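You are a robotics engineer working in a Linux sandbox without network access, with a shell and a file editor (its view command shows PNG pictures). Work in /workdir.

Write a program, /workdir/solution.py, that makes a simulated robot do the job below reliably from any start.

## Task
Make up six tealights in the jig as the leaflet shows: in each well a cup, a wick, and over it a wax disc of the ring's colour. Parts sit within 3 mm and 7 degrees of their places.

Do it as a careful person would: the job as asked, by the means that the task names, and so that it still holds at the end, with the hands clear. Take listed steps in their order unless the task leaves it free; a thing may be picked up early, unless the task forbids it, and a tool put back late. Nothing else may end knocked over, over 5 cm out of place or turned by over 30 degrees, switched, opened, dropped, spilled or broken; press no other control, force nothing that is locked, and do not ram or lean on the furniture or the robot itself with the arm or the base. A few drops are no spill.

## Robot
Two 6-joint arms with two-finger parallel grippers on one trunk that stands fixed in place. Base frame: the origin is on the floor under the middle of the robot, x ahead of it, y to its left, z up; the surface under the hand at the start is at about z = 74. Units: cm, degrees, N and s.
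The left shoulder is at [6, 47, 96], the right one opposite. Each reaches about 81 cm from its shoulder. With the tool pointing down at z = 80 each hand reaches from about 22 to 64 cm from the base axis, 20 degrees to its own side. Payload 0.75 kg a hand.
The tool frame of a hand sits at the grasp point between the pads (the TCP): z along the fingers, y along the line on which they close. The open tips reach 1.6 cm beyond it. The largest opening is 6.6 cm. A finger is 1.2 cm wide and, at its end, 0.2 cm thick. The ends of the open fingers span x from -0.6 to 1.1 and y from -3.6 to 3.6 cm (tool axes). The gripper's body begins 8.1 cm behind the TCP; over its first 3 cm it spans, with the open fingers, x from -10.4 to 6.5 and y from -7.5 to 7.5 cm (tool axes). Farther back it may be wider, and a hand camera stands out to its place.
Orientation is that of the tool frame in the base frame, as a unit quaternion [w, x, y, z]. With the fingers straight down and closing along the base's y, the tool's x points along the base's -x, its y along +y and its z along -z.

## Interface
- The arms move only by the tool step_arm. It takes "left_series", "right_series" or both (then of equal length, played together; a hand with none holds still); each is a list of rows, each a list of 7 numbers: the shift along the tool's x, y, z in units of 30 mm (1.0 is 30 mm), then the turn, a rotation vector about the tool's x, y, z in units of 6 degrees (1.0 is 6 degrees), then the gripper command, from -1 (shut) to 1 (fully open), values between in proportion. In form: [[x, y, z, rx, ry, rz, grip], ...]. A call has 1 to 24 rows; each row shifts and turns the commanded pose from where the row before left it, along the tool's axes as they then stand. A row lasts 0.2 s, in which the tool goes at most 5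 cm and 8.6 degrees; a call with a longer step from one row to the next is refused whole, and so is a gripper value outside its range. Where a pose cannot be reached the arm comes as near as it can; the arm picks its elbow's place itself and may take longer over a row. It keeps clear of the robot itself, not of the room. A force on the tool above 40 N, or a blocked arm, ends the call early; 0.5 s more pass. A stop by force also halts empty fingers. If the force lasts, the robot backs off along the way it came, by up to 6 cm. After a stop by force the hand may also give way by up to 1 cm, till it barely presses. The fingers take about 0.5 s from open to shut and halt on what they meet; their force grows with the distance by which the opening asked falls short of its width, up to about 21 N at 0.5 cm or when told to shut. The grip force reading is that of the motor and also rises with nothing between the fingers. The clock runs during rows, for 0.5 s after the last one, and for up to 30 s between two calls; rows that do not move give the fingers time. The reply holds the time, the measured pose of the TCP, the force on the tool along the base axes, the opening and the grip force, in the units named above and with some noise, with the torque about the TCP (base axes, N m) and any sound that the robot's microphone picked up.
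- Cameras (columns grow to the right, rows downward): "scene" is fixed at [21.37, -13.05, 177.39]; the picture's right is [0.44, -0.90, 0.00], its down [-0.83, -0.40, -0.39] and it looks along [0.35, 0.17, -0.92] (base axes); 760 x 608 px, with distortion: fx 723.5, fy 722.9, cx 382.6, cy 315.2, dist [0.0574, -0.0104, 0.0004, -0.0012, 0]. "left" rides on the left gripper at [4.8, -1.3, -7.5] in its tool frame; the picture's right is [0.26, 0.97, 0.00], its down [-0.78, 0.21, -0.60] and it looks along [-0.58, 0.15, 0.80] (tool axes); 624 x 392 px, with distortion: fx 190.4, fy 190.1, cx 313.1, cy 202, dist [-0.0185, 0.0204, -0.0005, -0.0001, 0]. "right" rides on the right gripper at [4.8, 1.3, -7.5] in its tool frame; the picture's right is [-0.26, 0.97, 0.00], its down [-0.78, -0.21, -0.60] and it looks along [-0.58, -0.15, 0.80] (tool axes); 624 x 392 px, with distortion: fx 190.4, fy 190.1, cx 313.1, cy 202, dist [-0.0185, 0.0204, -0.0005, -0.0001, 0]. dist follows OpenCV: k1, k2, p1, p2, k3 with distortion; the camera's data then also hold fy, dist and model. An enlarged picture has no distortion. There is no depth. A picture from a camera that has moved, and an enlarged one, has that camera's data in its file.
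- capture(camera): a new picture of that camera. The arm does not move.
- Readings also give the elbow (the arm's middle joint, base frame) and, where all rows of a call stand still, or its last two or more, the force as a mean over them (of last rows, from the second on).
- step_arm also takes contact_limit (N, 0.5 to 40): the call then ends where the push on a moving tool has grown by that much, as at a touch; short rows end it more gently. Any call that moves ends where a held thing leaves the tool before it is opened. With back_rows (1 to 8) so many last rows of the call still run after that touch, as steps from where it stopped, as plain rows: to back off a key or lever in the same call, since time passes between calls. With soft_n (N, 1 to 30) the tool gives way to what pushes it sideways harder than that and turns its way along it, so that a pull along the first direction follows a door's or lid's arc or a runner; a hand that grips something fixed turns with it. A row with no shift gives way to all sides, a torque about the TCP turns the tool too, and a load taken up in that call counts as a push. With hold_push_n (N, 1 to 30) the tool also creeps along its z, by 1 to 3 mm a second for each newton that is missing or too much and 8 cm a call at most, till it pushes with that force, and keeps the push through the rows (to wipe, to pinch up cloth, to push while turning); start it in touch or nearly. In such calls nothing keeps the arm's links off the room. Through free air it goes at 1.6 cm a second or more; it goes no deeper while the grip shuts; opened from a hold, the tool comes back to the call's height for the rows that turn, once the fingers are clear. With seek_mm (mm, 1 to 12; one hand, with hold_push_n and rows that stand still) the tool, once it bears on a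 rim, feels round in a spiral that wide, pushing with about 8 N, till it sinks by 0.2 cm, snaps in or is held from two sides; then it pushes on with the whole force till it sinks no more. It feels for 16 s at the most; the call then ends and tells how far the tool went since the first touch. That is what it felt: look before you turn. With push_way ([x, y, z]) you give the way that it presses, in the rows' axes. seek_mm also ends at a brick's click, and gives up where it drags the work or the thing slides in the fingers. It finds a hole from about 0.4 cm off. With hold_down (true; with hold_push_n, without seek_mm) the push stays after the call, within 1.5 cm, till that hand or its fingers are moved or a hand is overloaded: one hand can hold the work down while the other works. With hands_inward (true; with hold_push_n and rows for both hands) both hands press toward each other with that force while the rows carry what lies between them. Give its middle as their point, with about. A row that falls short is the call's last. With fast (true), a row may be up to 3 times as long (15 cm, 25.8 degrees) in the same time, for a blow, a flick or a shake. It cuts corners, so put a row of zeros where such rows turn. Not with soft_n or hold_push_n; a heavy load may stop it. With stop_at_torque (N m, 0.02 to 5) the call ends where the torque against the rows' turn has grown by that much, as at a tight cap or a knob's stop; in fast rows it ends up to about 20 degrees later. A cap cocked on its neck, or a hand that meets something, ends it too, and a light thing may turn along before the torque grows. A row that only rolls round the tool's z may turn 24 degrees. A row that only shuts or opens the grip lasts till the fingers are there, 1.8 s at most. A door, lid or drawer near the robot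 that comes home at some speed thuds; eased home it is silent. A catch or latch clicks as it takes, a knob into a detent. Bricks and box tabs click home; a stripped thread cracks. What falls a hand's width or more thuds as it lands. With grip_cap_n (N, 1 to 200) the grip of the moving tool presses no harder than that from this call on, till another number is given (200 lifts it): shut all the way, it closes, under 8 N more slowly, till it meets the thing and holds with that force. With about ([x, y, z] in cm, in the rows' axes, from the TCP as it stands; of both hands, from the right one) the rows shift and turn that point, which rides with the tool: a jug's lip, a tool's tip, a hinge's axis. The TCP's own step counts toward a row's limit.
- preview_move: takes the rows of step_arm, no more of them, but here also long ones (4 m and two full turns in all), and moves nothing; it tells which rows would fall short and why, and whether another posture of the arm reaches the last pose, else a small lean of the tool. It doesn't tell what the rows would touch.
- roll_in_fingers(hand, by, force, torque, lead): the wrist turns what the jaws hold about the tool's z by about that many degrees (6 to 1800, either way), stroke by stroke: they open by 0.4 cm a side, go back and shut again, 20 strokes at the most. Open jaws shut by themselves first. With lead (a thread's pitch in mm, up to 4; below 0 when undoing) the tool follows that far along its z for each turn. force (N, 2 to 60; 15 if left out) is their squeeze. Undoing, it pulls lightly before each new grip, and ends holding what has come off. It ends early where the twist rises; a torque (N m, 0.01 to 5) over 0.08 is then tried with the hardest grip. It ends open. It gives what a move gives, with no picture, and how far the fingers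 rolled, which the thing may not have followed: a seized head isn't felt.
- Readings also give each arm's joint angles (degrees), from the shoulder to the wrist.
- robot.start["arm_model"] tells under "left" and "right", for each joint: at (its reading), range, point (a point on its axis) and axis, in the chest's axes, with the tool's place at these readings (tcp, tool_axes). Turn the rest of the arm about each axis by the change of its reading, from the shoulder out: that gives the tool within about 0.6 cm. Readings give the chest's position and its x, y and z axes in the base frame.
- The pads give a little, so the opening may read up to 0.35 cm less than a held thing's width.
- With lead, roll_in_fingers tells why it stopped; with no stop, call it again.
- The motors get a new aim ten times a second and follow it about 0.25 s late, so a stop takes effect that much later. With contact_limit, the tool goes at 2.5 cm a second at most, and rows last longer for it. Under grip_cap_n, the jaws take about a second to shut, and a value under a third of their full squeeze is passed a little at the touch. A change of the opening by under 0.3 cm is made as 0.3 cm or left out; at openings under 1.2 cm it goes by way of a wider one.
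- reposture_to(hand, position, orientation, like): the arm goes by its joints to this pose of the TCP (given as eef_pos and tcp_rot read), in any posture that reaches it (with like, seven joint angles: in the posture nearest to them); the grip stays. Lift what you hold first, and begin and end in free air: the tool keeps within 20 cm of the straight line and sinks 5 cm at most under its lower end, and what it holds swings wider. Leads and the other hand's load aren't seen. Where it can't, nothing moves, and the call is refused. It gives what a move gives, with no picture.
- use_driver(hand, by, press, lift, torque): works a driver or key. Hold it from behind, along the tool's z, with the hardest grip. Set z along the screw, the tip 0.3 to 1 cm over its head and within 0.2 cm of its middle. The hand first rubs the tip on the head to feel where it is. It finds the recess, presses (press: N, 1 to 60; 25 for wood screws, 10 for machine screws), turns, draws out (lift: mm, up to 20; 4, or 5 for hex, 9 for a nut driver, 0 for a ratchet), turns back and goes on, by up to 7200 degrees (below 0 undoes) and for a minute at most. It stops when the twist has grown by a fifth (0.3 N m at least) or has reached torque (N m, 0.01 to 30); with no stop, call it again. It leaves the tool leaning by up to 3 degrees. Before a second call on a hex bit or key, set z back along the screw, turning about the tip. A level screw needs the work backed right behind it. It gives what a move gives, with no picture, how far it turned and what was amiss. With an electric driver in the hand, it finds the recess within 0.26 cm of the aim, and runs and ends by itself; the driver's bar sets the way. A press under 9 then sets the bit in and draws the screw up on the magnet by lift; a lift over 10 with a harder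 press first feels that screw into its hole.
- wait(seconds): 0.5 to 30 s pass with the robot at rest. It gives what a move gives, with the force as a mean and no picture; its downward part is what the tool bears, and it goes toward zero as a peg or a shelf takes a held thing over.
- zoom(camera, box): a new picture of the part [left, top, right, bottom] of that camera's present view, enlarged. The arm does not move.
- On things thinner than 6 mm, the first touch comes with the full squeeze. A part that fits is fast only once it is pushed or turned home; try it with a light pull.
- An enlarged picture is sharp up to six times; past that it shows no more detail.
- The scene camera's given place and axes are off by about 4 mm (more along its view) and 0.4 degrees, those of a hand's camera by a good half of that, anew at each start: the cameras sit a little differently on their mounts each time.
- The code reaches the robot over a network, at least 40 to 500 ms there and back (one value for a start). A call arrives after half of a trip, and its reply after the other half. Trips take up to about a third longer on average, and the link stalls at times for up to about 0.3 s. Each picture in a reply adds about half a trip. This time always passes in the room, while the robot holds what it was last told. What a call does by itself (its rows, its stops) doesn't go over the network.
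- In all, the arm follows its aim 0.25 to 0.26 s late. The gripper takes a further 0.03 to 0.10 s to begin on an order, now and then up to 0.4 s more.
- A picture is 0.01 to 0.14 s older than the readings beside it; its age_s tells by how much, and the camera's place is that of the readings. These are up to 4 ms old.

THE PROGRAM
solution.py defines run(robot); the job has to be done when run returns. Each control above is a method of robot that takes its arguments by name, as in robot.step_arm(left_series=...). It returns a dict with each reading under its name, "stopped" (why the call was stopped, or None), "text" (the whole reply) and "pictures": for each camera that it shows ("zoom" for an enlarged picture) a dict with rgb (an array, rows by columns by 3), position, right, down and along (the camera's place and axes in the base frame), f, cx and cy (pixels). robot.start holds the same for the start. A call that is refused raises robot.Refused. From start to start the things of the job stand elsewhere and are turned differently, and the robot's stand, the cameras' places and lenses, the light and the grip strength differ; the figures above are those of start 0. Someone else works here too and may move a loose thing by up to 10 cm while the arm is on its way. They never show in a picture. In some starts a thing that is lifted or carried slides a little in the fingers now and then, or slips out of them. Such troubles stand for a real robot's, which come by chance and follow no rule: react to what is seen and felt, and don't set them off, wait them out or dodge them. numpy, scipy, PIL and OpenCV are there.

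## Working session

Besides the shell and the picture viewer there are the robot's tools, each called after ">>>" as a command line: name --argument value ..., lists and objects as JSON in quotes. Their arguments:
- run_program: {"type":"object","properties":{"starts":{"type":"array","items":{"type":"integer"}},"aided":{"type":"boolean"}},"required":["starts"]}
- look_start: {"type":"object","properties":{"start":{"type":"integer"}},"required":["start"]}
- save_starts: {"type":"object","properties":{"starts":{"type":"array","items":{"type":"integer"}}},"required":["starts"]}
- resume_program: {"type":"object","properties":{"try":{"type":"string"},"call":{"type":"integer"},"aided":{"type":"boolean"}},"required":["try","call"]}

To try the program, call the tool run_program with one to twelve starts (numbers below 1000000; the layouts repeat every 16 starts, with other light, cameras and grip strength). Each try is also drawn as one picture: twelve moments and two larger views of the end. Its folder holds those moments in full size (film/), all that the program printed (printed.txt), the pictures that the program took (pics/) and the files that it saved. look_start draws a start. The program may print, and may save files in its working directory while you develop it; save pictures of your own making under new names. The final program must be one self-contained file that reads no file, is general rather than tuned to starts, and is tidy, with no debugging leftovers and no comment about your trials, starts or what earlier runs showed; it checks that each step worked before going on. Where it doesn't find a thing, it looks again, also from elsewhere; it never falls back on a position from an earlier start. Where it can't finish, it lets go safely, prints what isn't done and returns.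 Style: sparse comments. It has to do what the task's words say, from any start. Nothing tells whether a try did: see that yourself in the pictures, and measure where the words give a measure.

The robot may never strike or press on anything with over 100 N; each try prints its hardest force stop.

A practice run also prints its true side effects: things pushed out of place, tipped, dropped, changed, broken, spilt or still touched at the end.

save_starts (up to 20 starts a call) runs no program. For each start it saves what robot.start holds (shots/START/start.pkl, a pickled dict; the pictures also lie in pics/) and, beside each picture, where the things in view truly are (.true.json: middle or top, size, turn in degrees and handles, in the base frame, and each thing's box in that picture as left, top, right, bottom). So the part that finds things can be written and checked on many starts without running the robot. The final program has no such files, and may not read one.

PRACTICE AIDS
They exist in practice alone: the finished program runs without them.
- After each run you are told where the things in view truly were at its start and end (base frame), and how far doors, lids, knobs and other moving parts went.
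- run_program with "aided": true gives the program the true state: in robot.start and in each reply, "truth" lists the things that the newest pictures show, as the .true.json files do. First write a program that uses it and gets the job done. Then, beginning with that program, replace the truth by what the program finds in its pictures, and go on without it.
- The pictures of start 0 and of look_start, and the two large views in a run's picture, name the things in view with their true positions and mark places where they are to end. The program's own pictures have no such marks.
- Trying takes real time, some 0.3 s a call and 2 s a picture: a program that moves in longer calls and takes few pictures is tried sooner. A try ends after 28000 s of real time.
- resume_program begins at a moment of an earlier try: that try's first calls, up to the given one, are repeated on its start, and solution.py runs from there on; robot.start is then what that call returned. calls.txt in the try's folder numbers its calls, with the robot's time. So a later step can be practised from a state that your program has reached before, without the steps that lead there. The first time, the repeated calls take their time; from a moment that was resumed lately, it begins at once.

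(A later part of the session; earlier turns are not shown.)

```bash
cd /workdir && cat dev/p5_plan.py
```

```text
# ---------------------------------------------------------------- the table

def lattice(*ranges):
    return np.array(list(product(*(np.linspace(a, b, int(abs(b - a) / 1.3) + 1) for a, b in ranges))))


def finger_points():
    share = np.linspace(0, 1, 10)[:, None, None] ** 1.6
    rings = np.concatenate([TIP + share * (FINGER[1] - TIP), np.linspace(FINGER[1], FINGER[2], 3)[1:]])
    between = [rings[:, :2] + share * (rings[:, 2:] - rings[:, :2]) for share in (0, 0.33, 0.67, 1)]
    return np.reshape(between, (-1, 3))


TIP = FINGER[0]
FINGER_POINTS = finger_points()
BODY_POINTS = np.vstack([lattice((-4, 4), (-7.5, 7.5), (-8.1, -8.1)), lattice((-10.4, -4), (-3, 3), (-8.1, -8.1)),
                         lattice((-14, -14), (-3, 3), (-13, -13)), lattice((5, 6.4), (-2.7, 2.7), (-7.2, -7.2))])


class Table:
    """A height map of the table, its two mats and whatever else stands on it."""
    PITCH, CORNER, CELLS = 0.2, np.array([14.0, -62.0]), (380, 620)
    MAT, MAT_TOP = np.array([13.0, 11.0]), TABLE + 0.9

    def __init__(self, view, jig):
        self.jig = jig
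        self.points = np.dstack([self.CORNER + np.indices(self.CELLS).transpose(1, 2, 0) * self.PITCH,
                                 np.full(self.CELLS, self.MAT_TOP)])
        x, y = self.points[..., 0], self.points[..., 1]
        photo = cv2.GaussianBlur(view.colour(self.points), (0, 0), 1) + 1
        seen = view.shows(self.points) & (x > 30) & (x < 82) & ~self.inside(jig.p, jig.R, jig.HALF + 2)
        bare = np.median(photo[seen & (x < 38) & (abs(y) < 40)], axis=0)
        dark = np.where(photo.sum(-1) < 0.5 * bare.sum(), 1, -1).astype(np.float32) * seen
        self.floor = np.full(self.CELLS, TABLE)
        for _ in range(2):
            p, R, _ = align(self.mat_outline, *self.find_mat(dark), [view], (0.8, 0.5, 0.3), [1, 1, 1e5, 1e8, 1e8, 1])
            self.floor[self.inside(p, R, self.MAT)], dark[self.inside(p, R, self.MAT)] = self.MAT_TOP, -1
            seen &= ~self.inside(p, R, self.MAT + 1)
        tint = norm(photo / photo.sum(-1, keepdims=True) - bare / bare.sum(), axis=-1)
        other = cv2.morphologyEx(((tint > 0.018) & seen).astype(np.uint8), cv2.MORPH_CLOSE, np.ones((5, 5)))
        other = cv2.morphologyEx(other, cv2.MORPH_OPEN, np.ones((25, 25))) * (x > 38)
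        depth = cv2.distanceTransform(other, cv2.DIST_L2, 3) * self.PITCH
        # Behind the mats the leaflet leans back; other large things are taken for trays.
        self.back = x[self.floor > TABLE].max() + 3.5
        self.fixed = np.maximum.reduce([self.floor, TABLE + 1.7 * (x - self.back),
                                        TABLE + other * (x < self.back) * np.clip(2.2 + 0.6 * depth, 3, 7)])
        self.fixed[x < 18.5] = TABLE + 13  # the robot itself
        self.near = self.far = self.fixed
        self.sure = cv2.erode(self.floor, np.ones((5, 5)))
        self.off_mat = self.distances(self.floor == TABLE)

    def inside(self, p, R, half):
        return (abs((self.points - p) @ R[:, :2]) < half).all(-1)

    def find_mat(self, dark):
        small, best = np.ascontiguousarray(dark[::2, ::2]), (-np.inf,)
        offsets = (np.indices((101, 101)).transpose(1, 2, 0) - 50) * 2 * self.PITCH
        for yaw in rad(np.arange(-90, 90, 3)):
            beyond = (abs(offsets @ about(2, yaw)[:2, :2]) - self.MAT).max(-1)
            score = cv2.filter2D(small, -1, 2.0 * (beyond < 0) - (beyond < 2), borderType=cv2.BORDER_CONSTANT)
            i, j = np.unravel_index(score.argmax(), score.shape)
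            best = max(best, (score[i, j], yaw, 2 * i, 2 * j))
        return self.points[best[2:]], about(2, best[1])

    def mat_outline(self, p, R, view):
        sides, t = heading(np.arange(4) * np.pi / 2)[:, None], np.linspace(-0.95, 0.95, 30)[:, None]
        tangents = np.cross(UP, sides) + 0 * t
        points = p + ((sides + t * tangents) * np.r_[self.MAT, 0]).reshape(-1, 3) @ R.T
        seen = view.shows(points)
        return points[seen], (tangents.reshape(-1, 3) @ R.T)[seen], np.ones(seen.sum())

    def cell(self, points):
        index = np.clip(np.round((points[..., :2] - self.CORNER) / self.PITCH), 0, np.subtract(self.CELLS, 1))
        return tuple(np.moveaxis(index.astype(int), -1, 0))

    def ground(self, points):
        """The height of what a part at these points surely rests on."""
        local = ((points - self.jig.p) @ self.jig.R)[..., :2]
        in_well = norm(local[..., None, :] - Jig.WELLS[:, :2], axis=-1).min(-1) < 2.3
        on_jig = (abs(local) < Jig.HALF - 0.4).all(-1)
        return np.where(on_jig, Jig.TOP - Jig.DEPTH * in_well, self.sure[self.cell(points)])

    def on_mat(self, part):
        return self.sure[self.cell(part.middle)] > TABLE

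    def may_hold(self, p):
        """Whether a part can have got to this point."""
        near = self.off_mat[self.cell(p)] < 15 or norm(p - self.jig.p) < 25
        return near and self.fixed[self.cell(p)] < TABLE + 3.4

    def oddness(self, part):
        """How unlikely it is that a part lies like this: it leans only where the ground has a step."""
        lean = abs(angle_between(RESTING[part.shape], UP) - part.tilt).min()
        propped = np.ptp(self.ground(part.middle + 2.3 * cone((90, 16)))) > 0 and lean > 10
        return 0.2 * max(abs(self.hover(part)) - 0.3, 0) + (0.03 if propped else 0.15) * min(lean / 2, 1)

    def hover(self, part):
        points = part.surface()
        return (points[:, 2] - self.ground(points)).min()

    def rest(self, part, eye):
        """Slide the part along the line of sight till it lies on the ground."""
        ray = unit(part.middle - eye)
        for _ in range(2):
            part = replace(part, p=part.p - ray * self.hover(part) / ray[2])
        return part

    def heights(self, parts, with_jig=True):
        heights = self.fixed.copy()
        if with_jig:
            heights[self.inside(self.jig.p, self.jig.R, Jig.HALF)] = Jig.TOP
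        for part in parts:
            points = part.surface()
            np.maximum.at(heights, self.cell(points), points[:, 2])
        return heights

    def distances(self, free):
        return cv2.distanceTransform(free.astype(np.uint8), cv2.DIST_L2, 5) * self.PITCH

    def gaps(self, heights):
        """Distance from each cell to the nearest thing on the table or to its front edge."""
        return self.distances((heights <= TABLE) & (self.points[..., 0] > 20))

    def beware(self, heights):
        self.near, self.far = cv2.dilate(heights, np.ones((3, 3))) + 0.12, cv2.dilate(heights, np.ones((9, 9))) + 0.5

    def room(self, p, R, openings):
        """How far the hand stays above the heights to beware of, at each of these poses."""
        fingers = np.vstack([(FINGER_POINTS + [0, w / 2, 0]) * [1, side, 1] for w in openings for side in (-1, 1)])
        gaps = []
        for points, heights in ((fingers, self.near), (BODY_POINTS, self.far)):
            points = p[:, None] + points @ np.swapaxes(R, 1, 2)
            gaps.append((points[..., 2] - heights[self.cell(points)]).min(1))
        return np.minimum(*gaps)


# ---------------------------------------------------------------- planning

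def strain(arm, p, R):
    """How awkward these tool poses are for the arm; infinite where they are out of its reach."""
    cost, tilt = np.full(len(p), np.inf), angle_between(R[..., 2], -UP)
    near = (tilt < 66) & (arm.chain.margin(arm.chain.joints(p, R)) > -10)
    if near.any():
        q = arm.solve(p[near] + np.array([[UP * 0], [UP * 4]]), np.stack([R[near]] * 2))
        margin = arm.chain.margin(q).min(0)
        cost[near] = np.where(margin > 0, 3 / (abs(margin) + 1.5) + 0.4 * q[0, :, 5] ** 2 + 0.4 * q[0, :, 3] ** 2
                              + (tilt[near] / 45) ** 2, np.inf)
    return cost


def leans(arm, p, most=54):
    """Tool orientations at this point that lean every way, with the hand camera toward the shoulder."""
    bearing = about(2, arm.chain.joints(p, TOOL_DOWN)[0])
    return bearing @ swing(UP, cone((0.01, 1), *((tilt, 16) for tilt in range(6, most + 1, 6)))) @ TOOL_DOWN


def cup_holds(R, lean):
    outline = np.linspace([FINGER[1, 0], TIP[0], TIP[2]], [TIP[0], TIP[2], FINGER[1, 2]], 80).reshape(-1, 3) @ R.T
    for overlap, side in product((0.5, 0.65, 0.8), (-1, 1)):
        rim = outline[:, 2].min() + overlap
        sunk = outline[outline[:, 2] < rim, 0]
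        if abs(lean) < 61 and np.ptp(sunk) < 2.4:
            p = [-(sunk.min() + sunk.max()) / 2, side * CUP.pinch, CUP.height - rim]
            yield p, (lean / 25) ** 2 + 4 * (0.8 - overlap) + 3 * max(np.ptp(sunk) - 1.9, 0)


def wick_holds(R, lean):
    for height, (aside, depth) in product((1.1, 1.4, 1.8, 2.3), ((0.1, 0.45), (0.1, 0.3), (0.35, 0.16), (-0.3, 0.16))):
        p = height * UP - R @ [aside, 0, 1.6 - depth]
        foot = (np.linspace([-0.75, 0, 0.1], [0.75, 0, 0.1], 7) - p) @ R
        if not np.any((foot[:, 2] < 1.75) & (abs(foot[:, 0] - 0.15) < 1.25 - 0.22 * foot[:, 2])):
            yield p, (lean / 35) ** 2 + 2.3 - height + 6 * (0.45 - depth) * np.sin(rad(lean)) ** 2


def disc_holds(R, lean):
    slant = min(abs(lean), 180 - abs(lean))
    if slant > 55:
        yield DISC.height / 2 * UP - 1.25 * R[:, 2], (lean / 25) ** 2
        return
    corner = TIP[-1 if R[2, 0] * R[2, 2] > 0 else 0, 0]
    touch = np.sign(corner) * 0.4 * min(slant / 25, 1)
    for level in (0.2, 0.35, 0.5, 0.65):
        overlap = DISC.height - level - abs(corner - touch) * np.sin(rad(slant))
        if overlap > 0.3:
            height = DISC.height - overlap if abs(lean) < 90 else overlap
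            yield height * UP - R @ [touch, 0, 1.6], (lean / 25) ** 2 + 10 * max(0.62 - overlap, 0) + 3 * abs(level - 0.5)


def holds(ways):
    """Ways to hold a part: tool poses in its frame, closing along its y, and the drawback of each."""
    leaning = [(about(1, -rad(lean)) @ TOOL_DOWN, lean) for lean in np.arange(-150, 151, 7.5)]
    rows = [(p, R, cost) for R, lean in leaning for p, cost in ways(R, lean)]
    return tuple(np.array(column) for column in zip(*rows))


HOLDS = {CUP: holds(cup_holds), WICK: holds(wick_holds), DISC: holds(disc_holds)}


def grasps(arm, table, part, slack):
    """Every hold turned round the part's axis, as tool poses with their costs."""
    p, R, _ = HOLDS[part.shape]
    spins = upright(part.axis) @ about(2, rad(np.arange(0, 360, 10 if part.tilt > 10 else 15)))
    p, R = part.p + p @ np.swapaxes(spins, 1, 2), spins[:, None] @ R
    cost = strain(arm, p.reshape(-1, 3), R.reshape(-1, 3, 3)).reshape(p.shape[:2])
    fit = np.isfinite(cost)
    room = table.room(p[fit], R[fit], part.shape.openings)
    cost[fit] += np.where(room > -slack, 0.6 * np.exp(-np.maximum(room, 0) / 0.3) + 40 * np.maximum(-room, 0), np.inf)
    return p, R, cost


def deliveries(held, goal, like, tilt):
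    """Tool poses that give the held part the goal's pose, but for a tilt that spares the wrist."""
    R = swing(like @ held.axis, goal.axis) @ like
    R = turn(unit(np.cross(R[:, 2], -UP)) * rad(tilt)) @ R
    R = turn(rad(np.arange(0, 360, 10))[:, None] * goal.axis) @ R
    return goal.p - R @ held.p, R


def unlike(R, like):
    """A cost for turning away from an orientation chosen before."""
    return 0 if like is None else 1.5 * np.sqrt(np.maximum(3 - (R * like).sum((-1, -2)), 0))


def centred(held):
    """The pose that a part takes between the closed fingers."""
    middle, R = held.middle, upright(unit(held.axis * [1, 0, 1]))
    middle[1] = np.sign(middle[1]) * held.shape.pinch
    return replace(held, p=middle - R[:, 2] * held.shape.height / 2, R=R)


def locate(held, views):
    """Where a part is between the fingers, from views in the tool frame. It can only have slid or swung there."""
    axes = about(1, rad(np.arange(-24, 25, 6))) @ held.axis
    guesses = [held] + [centred(guess) for view in views for guess in match(held.shape, axes, view, held.middle, 0.8, 3)]
    fits = [refine(guess, views, (span, 0.14, 0.1, 0.07, 0.06), (100, 400, 100, 3000, 300, 3000))
            for guess in guesses for span in (0.14, 0.3)]
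    best = max(fits, key=lambda fit: fit.score - 0.08 * norm(fit.middle - held.middle)
               - 0.004 * angle_between(fit.axis, held.axis))
    return replace(best, colour=held.colour)


def xy(z):
    return np.stack([z.real, z.imag], -1)


def slides(centre, yaw, contacts, ways, steps):
    """Where the jig goes, step by step, under a fingertip; plane vectors are complex numbers."""
    path, ways, gyration = [], ways * np.exp(1j * yaw) * Jig.STEP, Jig.GYRATION ** 2
    for _ in range(steps):
        lever = contacts * np.exp(1j * yaw)
        shift = (gyration * ways + lever * (ways * lever.conj()).real) / (gyration + abs(lever) ** 2)
        centre, yaw = centre + shift, yaw + (shift * lever.conj()).imag / gyration
        path.append((centre, yaw))
    return tuple(np.stack(column, -1) for column in zip(*path))


def handles(wells):
    """Where and which way a fingertip can push the jig: on its sides, and in the given wells."""
    rows = [(complex(*Jig.WELLS[well, :2]) + 2 * way, way, True)
            for well in wells for way in np.exp(1j * np.arange(16) * np.pi / 8)]
    for side, share, slant in product(range(4), np.linspace(-0.8, 0.8, 9), rad([-18, 0, 18])):
        out, half = 1j ** side, np.roll(Jig.HALF, side)
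        rows.append((out * (half[0] + 1j * share * half[1]), -out * np.exp(1j * slant), False))
    return tuple(np.array(column) for column in zip(*rows))


def next_stroke(table, gaps, shoulder, goal, remaining, wells):
    """The first stroke (point, way, length, in a well) of a cheap series that slides the jig to the goal."""
    contacts, ways, hooked = handles(wells)
    rim = [[x, y] for x, y in product(np.linspace(-1, 1, 21), np.linspace(-1, 1, 15)) if max(abs(x), abs(y)) == 1]
    rim, lengths = np.array(rim) * Jig.HALF @ [1, 1j], Jig.STEP * np.arange(1, 9)
    centre, yaw, cost, first = np.array([[complex(*table.jig.p[:2])]]), np.array([[table.jig.yaw]]), np.zeros(1), None
    best = (np.inf, 0, 0)
    for _ in range(6):
        point, way = centre + contacts * np.exp(1j * yaw), ways * np.exp(1j * yaw)
        out = (point[..., None] + way[..., None] * lengths) - complex(*shoulder[:2])
        reach = np.maximum(abs(out), abs(point - complex(*shoulder[:2]))[..., None])
        outward = (way[..., None] * out.conj()).real / abs(out)
        ramp = np.maximum(-outward, 0) * np.maximum(reach - np.where(hooked, 55, 47)[:, None], 0)
        cramped = gaps[table.cell(xy(point - way))][..., None] < 1.2
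        blocked = (reach > 69) | np.where(hooked[:, None], outward > 0.3, cramped)
        centres, yaws = slides(centre, yaw, contacts, ways, len(lengths))
        gap = gaps[table.cell(xy(centres[..., None] + rim * np.exp(1j * yaws)[..., None]))].min(-1)
        total = cost[:, None, None] + 1 + (np.maximum(reach - 55, 0) / 12) ** 2 + (ramp / 8) ** 2 + 100 * blocked \
            + np.cumsum(2 * np.maximum(0.7 + 0.12 * lengths - gap, 0) ** 2, -1)
        outlook = total + remaining(centres - goal[0], wrap(yaws - goal[1]))
        order = np.argsort(outlook, axis=None)[:400]
        spots = np.round(np.c_[xy(centres.flat[order]), 12 * yaws.flat[order]])
        picked = np.unravel_index(order[np.sort(np.unique(spots, axis=0, return_index=True)[1])[:14]], outlook.shape)
        first = np.c_[picked[1], picked[2]] if first is None else first[picked[0]]
        centre, yaw, cost = centres[picked][:, None], yaws[picked][:, None], total[picked]
        best = min(best, (2 * outlook[picked][0] - cost[0], *first[0]))
    point, way = (table.jig.R[:, :2] @ xy(z[best[1]]) for z in (contacts, ways))
    return table.jig.p + point, unit(way * [1, 1, 0]), lengths[best[2]], hooked[best[1]]
```

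```bash
cd /workdir && cat dev/p6_job.py
```

```text
# ---------------------------------------------------------------- the job

class Lost(Exception):
    """A thing is not where it was expected, or cannot be handled there."""


class Bench:
    """What is known of the work place, and the ways of looking at it."""

    def __init__(self, robot):
        self.arms, self.busy = [Arm(robot, side) for side in ('left', 'right')], None
        self.scene, self.jig, self.table = Scene(robot), Jig(), None
        self.loose, self.doubted, self.colours = [], [], []
        self.stacks, self.latest = [{} for _ in Jig.WELLS], None

    @property
    def placed(self):
        return [part.carried(self.jig.p, self.jig.R) for stack in self.stacks for part in stack.values()]

    def use(self, arm):
        if self.busy not in (None, arm):
            self.busy.park()
        self.busy = arm

    def nearest_arm(self, p):
        return min(self.arms, key=lambda arm: norm(p - arm.chain.shoulder))

    def lookout(self, arm, target, height):
        """The handiest pose at that height over the target in which the tool points at it, or as near it as can be."""
        for shortfall in range(0, 20, 2):
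            aim = target + shortfall * unit((arm.chain.shoulder - target) * [1, 1, 0])
            R = leans(arm, aim)
            p = aim + R[..., 2] * height / R[:, 2:, 2]
            cost = strain(arm, p, R) + 10 * np.maximum(1 - self.table.room(p, R, [6.6]), 0)
            if cost.min() < 20:
                return p[cost.argmin()], R[cost.argmin()]
        raise Lost('a place is out of reach')

    def fit_jig(self, view, p, R, extra=(), **options):
        for part in [part.carried(p, R) for stack in self.stacks for part in stack.values()] + list(extra):
            view = view.without(part.surface(), 0.1)
        return self.jig.fit([view], p, R, **options)

    def find_jig(self):
        """Find the jig with the scene camera, which the first sight of it also sets level."""
        self.use(None)
        middle, first = np.array([46, 0, TABLE]), self.jig.p is None
        view = self.scene.look(cube(middle, np.array([28, 30, 0])))
        p, R, _ = self.jig.search(view, middle, 22, rad(np.arange(-90, 90, 1.5)) + (0 if first else self.jig.yaw))
        view = self.scene.look(cube(p, np.array([11, 11, 0])))
        p, R, quality = self.fit_jig(view, p, R)
        if quality < 0.25:
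            raise Lost('the jig is not in sight')
        if first:
            rings = (p + Jig.WELLS @ R.T)[:, None] + 2.45 * heading(np.arange(24) * np.pi / 12)
            redness = np.median(-np.diff(np.log(view.colour(rings) + 5))[..., 0], 1)
            self.white = np.median(redness)
            self.colours = [colour_name(value - self.white) for value in redness]
            p, R = self.scene.level(p, R, Jig.TOP)
        self.jig.place(np.r_[p[:2], Jig.TOP], R)

    def sight_jig(self, arm, reach, twist):
        """The jig's pose as the hand camera sees it, and that view."""
        view = arm.look(self.jig.bounds(1 + reach / 2))
        p, R, spans = self.jig.p, self.jig.R, (0.4, 0.25, 0.12, 0.06, 0.04)
        if reach:
            p, R, _ = self.jig.search(view, p, reach, self.jig.yaw + rad(np.arange(-twist, twist + 1)))
            spans = (0.8, 0.6) + spans
        p, R, quality = self.fit_jig(view, p, R, spans=spans)
        return (p, R, view) if quality > 0.3 else None

    def calibrate(self, arm, count):
        """Fit the arm's model to views of the jig from postures that differ widely."""
        self.use(arm)
        self.beware()
        arm.sightings, arm.opening = [], 6.6
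        R = (leans(arm, self.jig.p, 36)[:, None] @ about(2, rad([-90, -45, 0, 45, 90]))).reshape(-1, 3, 3)
        p = self.jig.p - 10 * R[..., 2]
        cost = np.where(self.table.room(p, R, [6.6]) > 3, strain(arm, p, R), np.inf)
        q, k = arm.solve(p, R) * [2, 2, 2, 1, 1, 0.5], cost.argmin()
        novelty = np.where(cost < cost[k] + 0.25 * count, np.inf, 0)
        for _ in range(2 * count):
            arm.travel(p[k], R[k])
            sight = self.sight_jig(arm, 4 if len(arm.sightings) < 3 else 2, 8)
            if sight:
                place, axes, view = sight
                spin = self.jig.R @ axes.T
                arm.sightings.append((arm.q, self.jig.p + spin @ (view.position - place), spin @ view.axes))
                arm.calibrate()
            if len(arm.sightings) == count:
                return
            novelty = np.minimum(novelty, norm(q - q[k], axis=1))
            k = novelty.argmax()
        raise Lost('the hand camera does not find the jig')

    def sift(self, view, centre, reach, axes):
        """The parts that a view shows near the centre."""
        found = []
        for shape in axes:
            for guess in match(shape, axes[shape], view, centre, reach, int(reach * (2.4 if shape is WICK else 0.7))):
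                part = self.table.rest(guess, view.position)
                if guess.score < 0.15 or not self.table.may_hold(part.p):
                    continue
                part = self.table.rest(refine(part, [view], stiffness=(4, 4, 400, 30, 30, 30)), view.position)
                if part.score > 0.35 and plausible(part, view, self.table.on_mat(part)):
                    found.append(self.coloured(part, view))
        return found

    def well_under(self, part):
        distance = norm((self.jig.wells - part.middle)[:, :2], axis=1)
        return distance.argmin() if distance.min() < 2.6 else None

    def coloured(self, part, view):
        if part.shape is DISC:
            return replace(part, colour=colour_name(np.median(-np.diff(face(part, view))[:, 0]) - self.white))
        return part

    def adopt(self, found):
        """Keep the likeliest sightings, as many of each kind as are still to be placed."""
        found = [replace(part, score=part.score - 0.2 * self.doubts(part)) for part in found if not self.accounted(part)]
        found = distinct([part for part in found if part.score > 0.25] + self.loose)
        self.loose = [part for shape in SHAPES for part in
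                      [part for part in found if part.shape is shape][:len(self.lacking(shape))]]

    def doubts(self, part):
        return sum(norm(part.middle - spot) < 1.5 for spot in self.doubted)

    def accounted(self, part):
        """Whether a sighting is only that of something already placed, or of the well itself."""
        well = self.well_under(part)
        if well is None:
            return False
        if part.shape is WICK and part.tilt > 12:
            return part.score < 0.5
        return part.shape in self.stacks[well] or part.score < 0.55 or (
            part.shape is DISC and WICK not in self.stacks[well] and part.middle[2] < Jig.TOP + 0.5)

    def lacking(self, shape):
        return [well for well, stack in enumerate(self.stacks) if shape not in stack]

    def survey(self):
        """Find the jig and, if any is unaccounted for, the parts."""
        self.find_jig()
        if self.table is None:
            self.table = Table(self.scene.look(cube(np.array([52, 0, TABLE]), np.array([24, 56, 0]))), self.jig)
        if len(self.loose + self.placed) < len(SHAPES) * len(Jig.WELLS):
            centres = [np.array([x, y, TABLE + 1.5]) for x, y in product((31, 48, 65), np.arange(-42.5, 45, 17))]
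            self.adopt([part for centre in centres for part in
                        self.sift(self.scene.look(cube(centre, np.array([11, 11, 1.5]))), centre, 12.5, USUAL)])

    def wanted(self, shape):
        """Each loose part of this kind with each well that it could go into."""
        return [(part, well) for part in self.loose for well in self.lacking(shape)
                if part.shape is shape and part.colour in ('', self.colours[well])]

    def search(self, shape):
        """Go over the table with the hand cameras, from where a part was last handled, till one is found."""
        spots = [np.array([x, y, TABLE + 1.5]) for x, y in product(range(24, 75, 10), range(-50, 51, 10))]
        axes = {shape: np.vstack([RESTING[shape], LEANING[shape]])}
        self.beware()
        for centre in sorted([*self.jig.wells, *filter(self.table.may_hold, spots)], key=lambda p: norm(p - self.latest)):
            arm = self.nearest_arm(centre + [0, 15 * np.sign(self.latest[1]), 0])
            self.use(arm)
            arm.opening = 6.6
            arm.travel(*self.lookout(arm, centre, 11), 86)
            found = self.sift(arm.look(cube(centre, np.array([9, 9, 1]))), centre, 7.5, axes)
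            self.adopt([part for part in found if part.score - self.table.oddness(part) > 0.5])
            if self.wanted(shape):
                return
        raise Lost(f'no {shape.name} in sight')

    def identify(self, part, views):
        """The part's pose as the views show it, near where it was."""
        shape, well, fits = part.shape, self.well_under(part), []
        in_cup = well is not None and CUP in self.stacks[well] and shape is WICK
        for axes, give in ((RESTING[shape], 1e6), (LEANING[shape], 10), (RESTING[shape], 10)):
            guesses = [self.table.rest(guess, view.position) for view in views
                       for guess in match(shape, axes, view, part.middle, 2.5, 3, in_cup)]
            fits += [refine(guess, views, (0.25, 0.15, 0.1, 0.06), (4, 4, 4 if views[1:] else 400, give, give, 10))
                     for guess in guesses]
        fits = [fit for fit in fits
                if fit.score > 0.45 and any(plausible(fit, view, self.table.on_mat(fit)) for view in views)]
        if not fits:
            self.doubted.append(part.middle)
            raise Lost(f'no {shape.name} there')
        return replace(max(fits, key=lambda fit: fit.score - self.table.oddness(fit)), colour=part.colour)

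    def seat(self, shape, well):
        """The part as it is to sit in the well: a wick or disc goes by the cup."""
        centre = self.stacks[well][CUP].p if CUP in self.stacks[well] else Jig.WELLS[well]
        return Part(shape, np.r_[centre[:2], shape.seat - Jig.DEPTH], np.eye(3)).carried(self.jig.p, self.jig.R)

    def claim(self, part, views):
        """Count the part as placed if the views show it seated in the well under it."""
        shape, well = part.shape, self.well_under(part)
        if well is None or len(self.stacks[well]) != SHAPES.index(shape) or part.colour not in ('', self.colours[well]):
            return False
        seat = replace(self.seat(shape, well), in_cup=shape is not CUP, colour=part.colour)
        if shape is DISC:
            stem = self.stacks[well][WICK].carried(self.jig.p, self.jig.R).p + np.outer([1.35, WICK.height], UP)
            views = [view.without(stem, 0.13) for view in views]
        fit = refine(seat, views, (0.2, 0.12, 0.08, 0.06), (4, 4, 4) + (1e5 if shape is DISC else 10,) * 3)
        offset = fit.middle - seat.middle
        if fit.score < 0.4 or fit.tilt > 5 or norm(offset[:2]) > 0.22 or abs(offset[2]) > 0.2:
            return False
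        self.stacks[well][shape] = fit.relative(self.jig.p, self.jig.R)
        return True

    def audit(self):
        """Strike out the tealights that the scene camera does not show."""
        self.find_jig()
        view = self.scene.look(self.jig.bounds(1))
        for stack, colour in zip(self.stacks, self.colours):
            if DISC in stack and self.coloured(stack[DISC].carried(self.jig.p, self.jig.R), view).colour != colour:
                del stack[DISC]

    def beware(self, well=None, shift=0.0):
        """Set the obstacles for the hand, but for the wick of that well."""
        placed = [part.carried(self.jig.p, self.jig.R) for k, stack in enumerate(self.stacks)
                  for part in stack.values() if k != well or part.shape is CUP]
        self.table.beware(self.table.heights(self.loose + placed) + shift)
```

```bash
cd /workdir && cat dev/p7_do.py
```

```text
class Job(Bench):
    """The handling."""
    HOVER = TABLE + 7.2
    WORK = np.array([33.0, 0.0, Jig.TOP])  # where both arms reach all wells from above

    def __init__(self, robot):
        super().__init__(robot)
        self.troubles = Lost, Stopped, robot.Refused
        self.home = self.held = None

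    def shove(self, arm, goal, tolerance, twist):
        """Slide the jig with a fingertip till it is at the goal (place, yaw) within the tolerances."""
        def remaining(offset, turned):
            return np.maximum(abs(offset) - tolerance / 2, 0) / 3.5 + np.maximum(deg(abs(turned)) - twist / 2, 0) / 12

        self.use(arm)
        goal = complex(*goal[0][:2]), goal[1]
        for _ in range(18):
            if abs(complex(*self.jig.p[:2]) - goal[0]) < tolerance and deg(abs(wrap(self.jig.yaw - goal[1]))) < twist:
                return
            gaps = self.table.gaps(self.table.heights(self.loose, with_jig=False))
            point, way, length, hooked = next_stroke(self.table, gaps, arm.chain.shoulder, goal, remaining,
                                                     self.lacking(CUP))
            self.stroke(arm, point, way, length, hooked)
            self.jig.p = self.jig.p + 0.7 * length * way
            self.follow_jig(arm)
        raise Lost('the jig does not slide into place')

    def stroke(self, arm, point, way, length, hooked):
        """One push or pull. A pull makes the soft arm rise, so it bears down as the load comes on."""
        R = leans(arm, point)
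        tips = np.vstack([TIP, TIP * [1, -1, 1]]) @ np.swapaxes(R, 1, 2)
        offset = -tips.mean(1) * [1, 1, 0] - (tips[..., 2].min(1) + (0.55 if hooked else 0.9))[:, None] * UP
        lead = ((tips + offset[:, None]) @ way).max(1)[:, None] * way
        start, end = point + offset - (2 * way if hooked else lead + 0.6 * way), point + offset - lead + length * way
        self.table.beware(self.table.heights(self.loose + self.placed, with_jig=False))
        cost = sum(strain(arm, p, R) + 40 * np.maximum(-self.table.room(p, R, [0]), 0) for p in (start, end + 1.5 * way))
        k = np.argmin(cost + (np.maximum((0 if hooked else 0.3) - R[..., 2] @ way, 0) / 0.2) ** 2)
        start, end, R, arm.opening = start[k], end[k], R[k], 0.0
        arm.travel(start + 4 * UP, R, 82)
        arm.move(start, R, 1.2, learn=False)
        against = max(way @ unit((arm.chain.shoulder - point) * [1, 1, 0]), 0)
        press = (2.5 * against + 0.3 * hooked) * UP
        try:
            aim = end + (0.8 + 2 * against) * way - press
            arm.move([start + way, start + (1 + 2 * against) * way - press, aim], R, 0.6, learn=False)
            short = (end - arm.pose()[0]) @ way
            if short > 0.4:
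                arm.move(aim + min(short, 1.5) * way, R, 0.6, learn=False)
        except Stopped:
            pass
        back = arm.pose()[0] - 0.5 * way
        arm.move([back, back + 4.5 * UP], R, learn=False)

    def follow_jig(self, arm):
        arm.opening = 6.6
        arm.travel(*self.lookout(arm, self.jig.p, 10), 82)
        sight = self.sight_jig(arm, 5, 35)
        if sight:
            self.jig.place(*sight[:2])
        else:
            self.find_jig()
            self.use(arm)

    def over(self, p):
        return np.r_[p[:2], max(p[2] + 2.5, self.HOVER)]

    def look_aside(self, arm, p, R, side, centre, half):
        """A view of what is at the centre from beside the pose."""
        p = p + side * unit(R[:, 1] * [1, 1, 0]) - R[:, 0] * [1, 1, 0]
        arm.travel(arm.within_reach(p, R), R, self.height_for(arm, p))
        return arm.look(cube(centre, half))

    def height_for(self, arm, p):
        return self.HOVER + (3 if norm(arm.pose()[0] - p) > 10 else 0)

    def choose_grasp(self, arm, part, well, like):
        """The best tool pose on the part, by preference one that can also seat it."""
        shape, seat = part.shape, self.seat(part.shape, well)
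        self.beware(well)
        onward = grasps(arm, self.table, replace(seat, p=seat.p + (shape.drop - 0.05) * UP), 0)[2].min(0)
        self.beware(shift=np.clip(self.table.hover(part), -0.3, 0.3))
        for slack in (0.1, 0.4):
            p, R, cost = grasps(arm, self.table, part, slack)
            cost += HOLDS[shape][2] + np.minimum(onward, 7) + unlike(R, like)
            if np.isfinite(cost.min()):
                best = np.unravel_index(cost.argmin(), cost.shape)
                return p[best], R[best]
        self.doubted.append(part.middle)
        raise Lost(f'no room to grip the {shape.name}')

    def pick(self, arm, part, well):
        """Take the part up, unless a close look shows that it sits in a well already."""
        self.use(arm)
        self.beware()
        arm.opening, (p, R), like = 5.0, self.lookout(arm, part.middle, 6.5), None
        if self.well_under(part) is not None:
            part = self.examine(arm, part, p, R)
            if part is None:
                return
        views = [self.look_aside(arm, p, R, 0, part.middle, 4)]
        for attempt in range(4):
            part = self.identify(part, views)
            p, R = self.choose_grasp(arm, part, well, like)
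            if attempt == 3 or attempt and unlike(R, like) < 0.6:
                break
            like = R
            views = [self.look_aside(arm, self.over(p), R, side, part.middle, 2.7) for side in (4.5 * arm.outward, 0)]
        self.reach_down(arm, part.shape, p, R)
        self.held = centred(replace(part, in_cup=False).relative(*arm.pose()))
        arm.fingers(0, SQUEEZE)
        arm.move([p + unit(UP - R[2, 1] * R[:, 1]), self.over(p)], R, 1.2)
        self.inspect(arm, self.over(p), R)

    def reach_down(self, arm, shape, p, R):
        arm.opening, way = shape.openings[0], unit(UP - R[2, 1] * R[:, 1])
        arm.travel(self.over(p), R, self.HOVER)
        arm.move(p + 1.8 * way, R, 1.2)
        arm.move(p + 0.4 * way, R, 0.8)
        arm.settle(p, 0.1, 0.06, 6)

    def inspect(self, arm, p, R):
        """Go to the pose, and see where the part is in the fingers against two backgrounds."""
        views = []
        for point in (arm.within_reach(p + 1.6 * (R[:, 0] + arm.outward * R[:, 1]) * [1, 1, 0], R), p):
            arm.travel(point, R, self.height_for(arm, point))
            view = arm.look(cube(self.held.carried(*arm.pose()).middle, 2.2))
            views.append(view.relative(*view.tool))
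        held = locate(self.held, views)
        if held.score < 0.27 or abs(arm.width - held.shape.openings[1]) > 0.6:
            raise Lost(f'the {held.shape.name} is not in the fingers as it was')
        self.held = held

    def choose_delivery(self, arm, goal, drop, like=None, tilt=0):
        """Tool poses that bring the held part to the goal, or as near over it as the hand has room, with costs."""
        held = self.held
        p, R = deliveries(held, goal, arm.pose()[1] if like is None else like, tilt)
        if tilt:
            p = p + (goal.p[2] - held.carried(p[0], R[0]).surface()[:, 2].min()) * UP
        lift = np.maximum(-self.table.room(p, R, held.shape.openings), 0)
        return p + lift[:, None] * UP, R, np.where(lift < drop, strain(arm, p, R) + 4 * lift + unlike(R, like), np.inf)

    def release(self, arm, R):
        """Let go, and look where the part has come to rest."""
        part, p, self.held = self.held.carried(*arm.pose()), arm.pose()[0], None
        self.latest = part.p
        arm.fingers(part.shape.openings[0])
        arm.move([p + UP, self.over(p)], R, 1.2)
        part = self.examine(arm, self.table.rest(part, part.middle + UP), self.over(p), R)
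        if part:
            self.loose.append(part)

    def examine(self, arm, part, p, R):
        """Look at a part from both sides; gives it as it lies, or nothing if it is now counted as placed."""
        well = self.well_under(part)
        for attempt in range(3):
            arm.opening = 5.5
            views = [self.look_aside(arm, p, R, side, part.middle, 2.8) for side in (4, -4)]
            if self.claim(part, views):
                return None
            part = self.identify(part, views)
            if attempt == 2 or part.shape is not DISC or well is None or WICK not in self.stacks[well]:
                return part
            offset = part.middle - self.seat(DISC, well).middle
            if norm(offset[:2]) > 0.6 or offset[2] > 1.7 or part.tilt > 35:
                return part
            self.centre_disc(arm, well, unit((offset - part.axis) * [1, 1, 0]))

    def centre_disc(self, arm, well, way):
        """Close the fingers along that way on a disc that hangs on the rim of its cup, so that it drops in."""
        seat = self.seat(DISC, well)
        self.beware(well)
        p, R, cost = grasps(arm, self.table, replace(seat, p=seat.p + UP), 0)
        cost += HOLDS[DISC][2] - 5 * abs(R[..., 1] @ way)
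        best = np.unravel_index(cost.argmin(), cost.shape)
        if np.isfinite(cost[best]):
            self.reach_down(arm, DISC, p[best], R[best])
            arm.fingers(0, SQUEEZE)
            arm.fingers(DISC.openings[0])
            arm.move(self.over(p[best]), R[best], 1.2)

    def set_aside(self, arm):
        """Stand the part on a free spot within easy reach, or else lay it there so that the next grip can."""
        held, gaps, points = self.held, self.table.gaps(self.table.heights(self.loose)), self.table.points
        reach = norm(points[..., :2] - arm.chain.shoulder[:2], axis=-1)
        merit = np.minimum(gaps, 9) - 0.5 * abs(reach - 42) - 0.3 * abs(norm(points - self.jig.p, axis=-1) - 25)
        spot = Part(held.shape, np.r_[points.reshape(-1, 3)[merit.argmax(), :2], TABLE + 0.1], np.eye(3))
        self.beware()
        for tilt in (0, 8, 16, 24, 32, 45, 60, 75, 90, 100):
            p, R, cost = self.choose_delivery(arm, spot, 0.15, tilt=tilt)
            if tilt > 40 and held.shape is WICK:
                for k in np.flatnonzero(np.isfinite(cost))[::2]:
                    lying = Part(WICK, spot.p + 0.65 * UP, upright(unit(R[k] @ held.axis * [1, 1, 0]) * 0.98 - 0.19 * UP))
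                    cost[k] += min((grasps(arm, self.table, lying, 0.1)[2] + HOLDS[WICK][2]).min(), 50) - 100
            if np.isfinite(cost.min()):
                break
        else:
            raise Lost(f'no way to set the {held.shape.name} down')
        p, R = p[cost.argmin()], R[cost.argmin()]
        arm.travel(self.over(p), R)
        arm.move(p + 0.4 * UP, R, 1.2)
        arm.settle(p, 0.3, 0.08, 4)
        self.release(arm, R)

    def check_jig(self, arm, well):
        """Look at the jig past the held part."""
        part = self.held.carried(*arm.pose())
        view = arm.look(cube(self.jig.wells[well], np.array([6, 6, 0])))
        p, R, quality = self.fit_jig(view, self.jig.p, self.jig.R, [part], stiffness=(1, 1, 1, 1e7, 1e7, 3e4))
        if quality < 0.25:
            raise Lost('the jig has been moved')
        self.jig.place(p, R)

    def wick_tip(self, well, views):
        views = [view.without(self.held.carried(*view.tool).surface(), 0.1) for view in views]
        wick = self.stacks[well].pop(WICK).carried(self.jig.p, self.jig.R)
        if not self.claim(wick, views):
            self.loose.append(wick)
            raise Lost('the wick no longer stands in its place')
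        wick = self.stacks[well][WICK].carried(self.jig.p, self.jig.R)
        return wick.p + WICK.height * wick.axis

    def insert(self, arm, well):
        """Seat the held part in the well or, where this grip does not allow it, set it down for another."""
        shape, R = self.held.shape, None
        for stage in range(2):
            self.beware(well)
            seat = self.seat(shape, well)
            p, R, cost = self.choose_delivery(arm, seat, shape.drop + 0.1 * stage, R)
            if np.isinf(cost.min()):
                return self.set_aside(arm)
            p, R = p[cost.argmin()], R[cost.argmin()]
            if stage:
                break
            above = p + (self.HOVER + 0.2 - self.held.carried(p, R).p[2] - 1.4 * (shape is not DISC)) * UP
            if shape is DISC:
                views = [self.look_aside(arm, above, R, side, seat.p + 1.5 * UP, 2) for side in (4, -4)]
            self.inspect(arm, above, R)
            self.check_jig(arm, well)
        end = self.held.carried(p, R).p
        if shape is CUP:
            stations = [(seat.p + (Jig.DEPTH + 0.25) * UP, 0.06, 0.15, 10), (end + 0.03 * UP, 0.12, 0.1, 3)]
        elif shape is WICK:
            stations = [(seat.p + 1.8 * UP, 0.3, 0.5, 3), (np.r_[end[:2], max(end[2], seat.p[2] + 0.2)], 0.05, 0.08, 12)]
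        else:
            tip = self.wick_tip(well, views)
            stations = [(tip + 0.25 * UP, 0.05, 0.12, 16), (tip - 0.6 * UP, 0.3, 0.5, 3),
                        (seat.p + (CUP.height - shape.seat + 0.2) * UP, 0.05, 0.12, 12), (end, 0.12, 0.08, 3)]
        for point, *precision in stations:
            arm.move(point - R @ self.held.p, R, 0.8)
            arm.settle(point, *precision, point=self.held.p)
            R = arm.pose()[1]
        self.release(arm, R)

    def transfer(self, shape):
        """Take the nearest part of this kind one step nearer to its well."""
        def effort(task):
            shoulder = self.nearest_arm(task[0].p).chain.shoulder
            return norm(task[0].p - shoulder) + 0.1 * norm(self.jig.wells[task[1]] - shoulder) + 30 * self.doubts(task[0])

        if not self.wanted(shape):
            self.search(shape)
        part, well = min(self.wanted(shape), key=effort)
        arm, self.latest = self.nearest_arm(part.p), part.p
        self.loose.remove(part)
        self.pick(arm, part, well)
        if self.held:
            self.insert(arm, well)

    def get_clear(self):
        """After a mishap, lift the hand and set down what it may still hold."""
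        arm = self.busy
        if arm:
            p, R = arm.pose()
            self.latest = p
            arm.move(self.over(p), R, 1.2, learn=False)
            if self.held and arm.width > self.held.shape.openings[1] - 1:
                self.set_aside(arm)
            self.held = None

    def persist(self, step, done, patience):
        """Repeat a step till the work is done, taking stock anew after each mishap."""
        shaken, best, idle = False, 0, 0
        while not done() and idle < patience:
            try:
                if shaken:
                    self.get_clear()
                    self.survey()
                shaken = False
                step()
            except self.troubles as trouble:
                print(trouble)
                shaken = True
            best, idle = max(best, len(self.placed)), 0 if len(self.placed) > best else idle + 1
        return done()

    def begin(self):
        for arm in self.arms:
            arm.come_round()
            arm.park()
        self.survey()
        self.home, self.latest = (self.jig.p, self.jig.yaw), self.jig.p

    def advance(self):
        if norm(self.jig.p - self.WORK) > 4:
            arm = self.nearest_arm(self.jig.p)
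            if not arm.sightings:
                self.calibrate(arm, 4)
            self.shove(arm, (self.WORK, self.home[1]), 2.6, 20)
        for arm in self.arms:
            if len(arm.sightings) < 7:
                self.find_jig()
                self.calibrate(arm, 10)
        self.transfer(next(shape for shape in SHAPES if self.lacking(shape)))

    def jig_is_home(self):
        return norm(self.jig.p - self.home[0]) < 2.5 and deg(abs(wrap(self.jig.yaw - self.home[1]))) < 14

    def put_jig_back(self):
        self.shove(self.nearest_arm(self.home[0]), self.home, 1.5, 8)
        self.audit()

    def do(self):
        if not self.persist(self.begin, lambda: self.home is not None, 3):
            print('Not done: nothing is made up, as the jig was not found.')
            return
        for _ in range(2):
            finished = self.persist(self.advance, lambda: not self.lacking(DISC), 14)
            self.persist(self.get_clear, lambda: self.held is None, 3)
            self.persist(self.put_jig_back, self.jig_is_home, 4)
            if not finished or not self.lacking(DISC):
                break
        if not self.jig_is_home():
            print('Not done: the jig is not back in its place.')
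        self.persist(lambda: self.use(None), lambda: self.busy is None, 3)
        for shape in SHAPES:
            if self.lacking(shape):
                print(f'Not done: {len(self.lacking(shape))} of the wells lack their {shape.name}.')


def run(robot):
    Job(robot).do()
```

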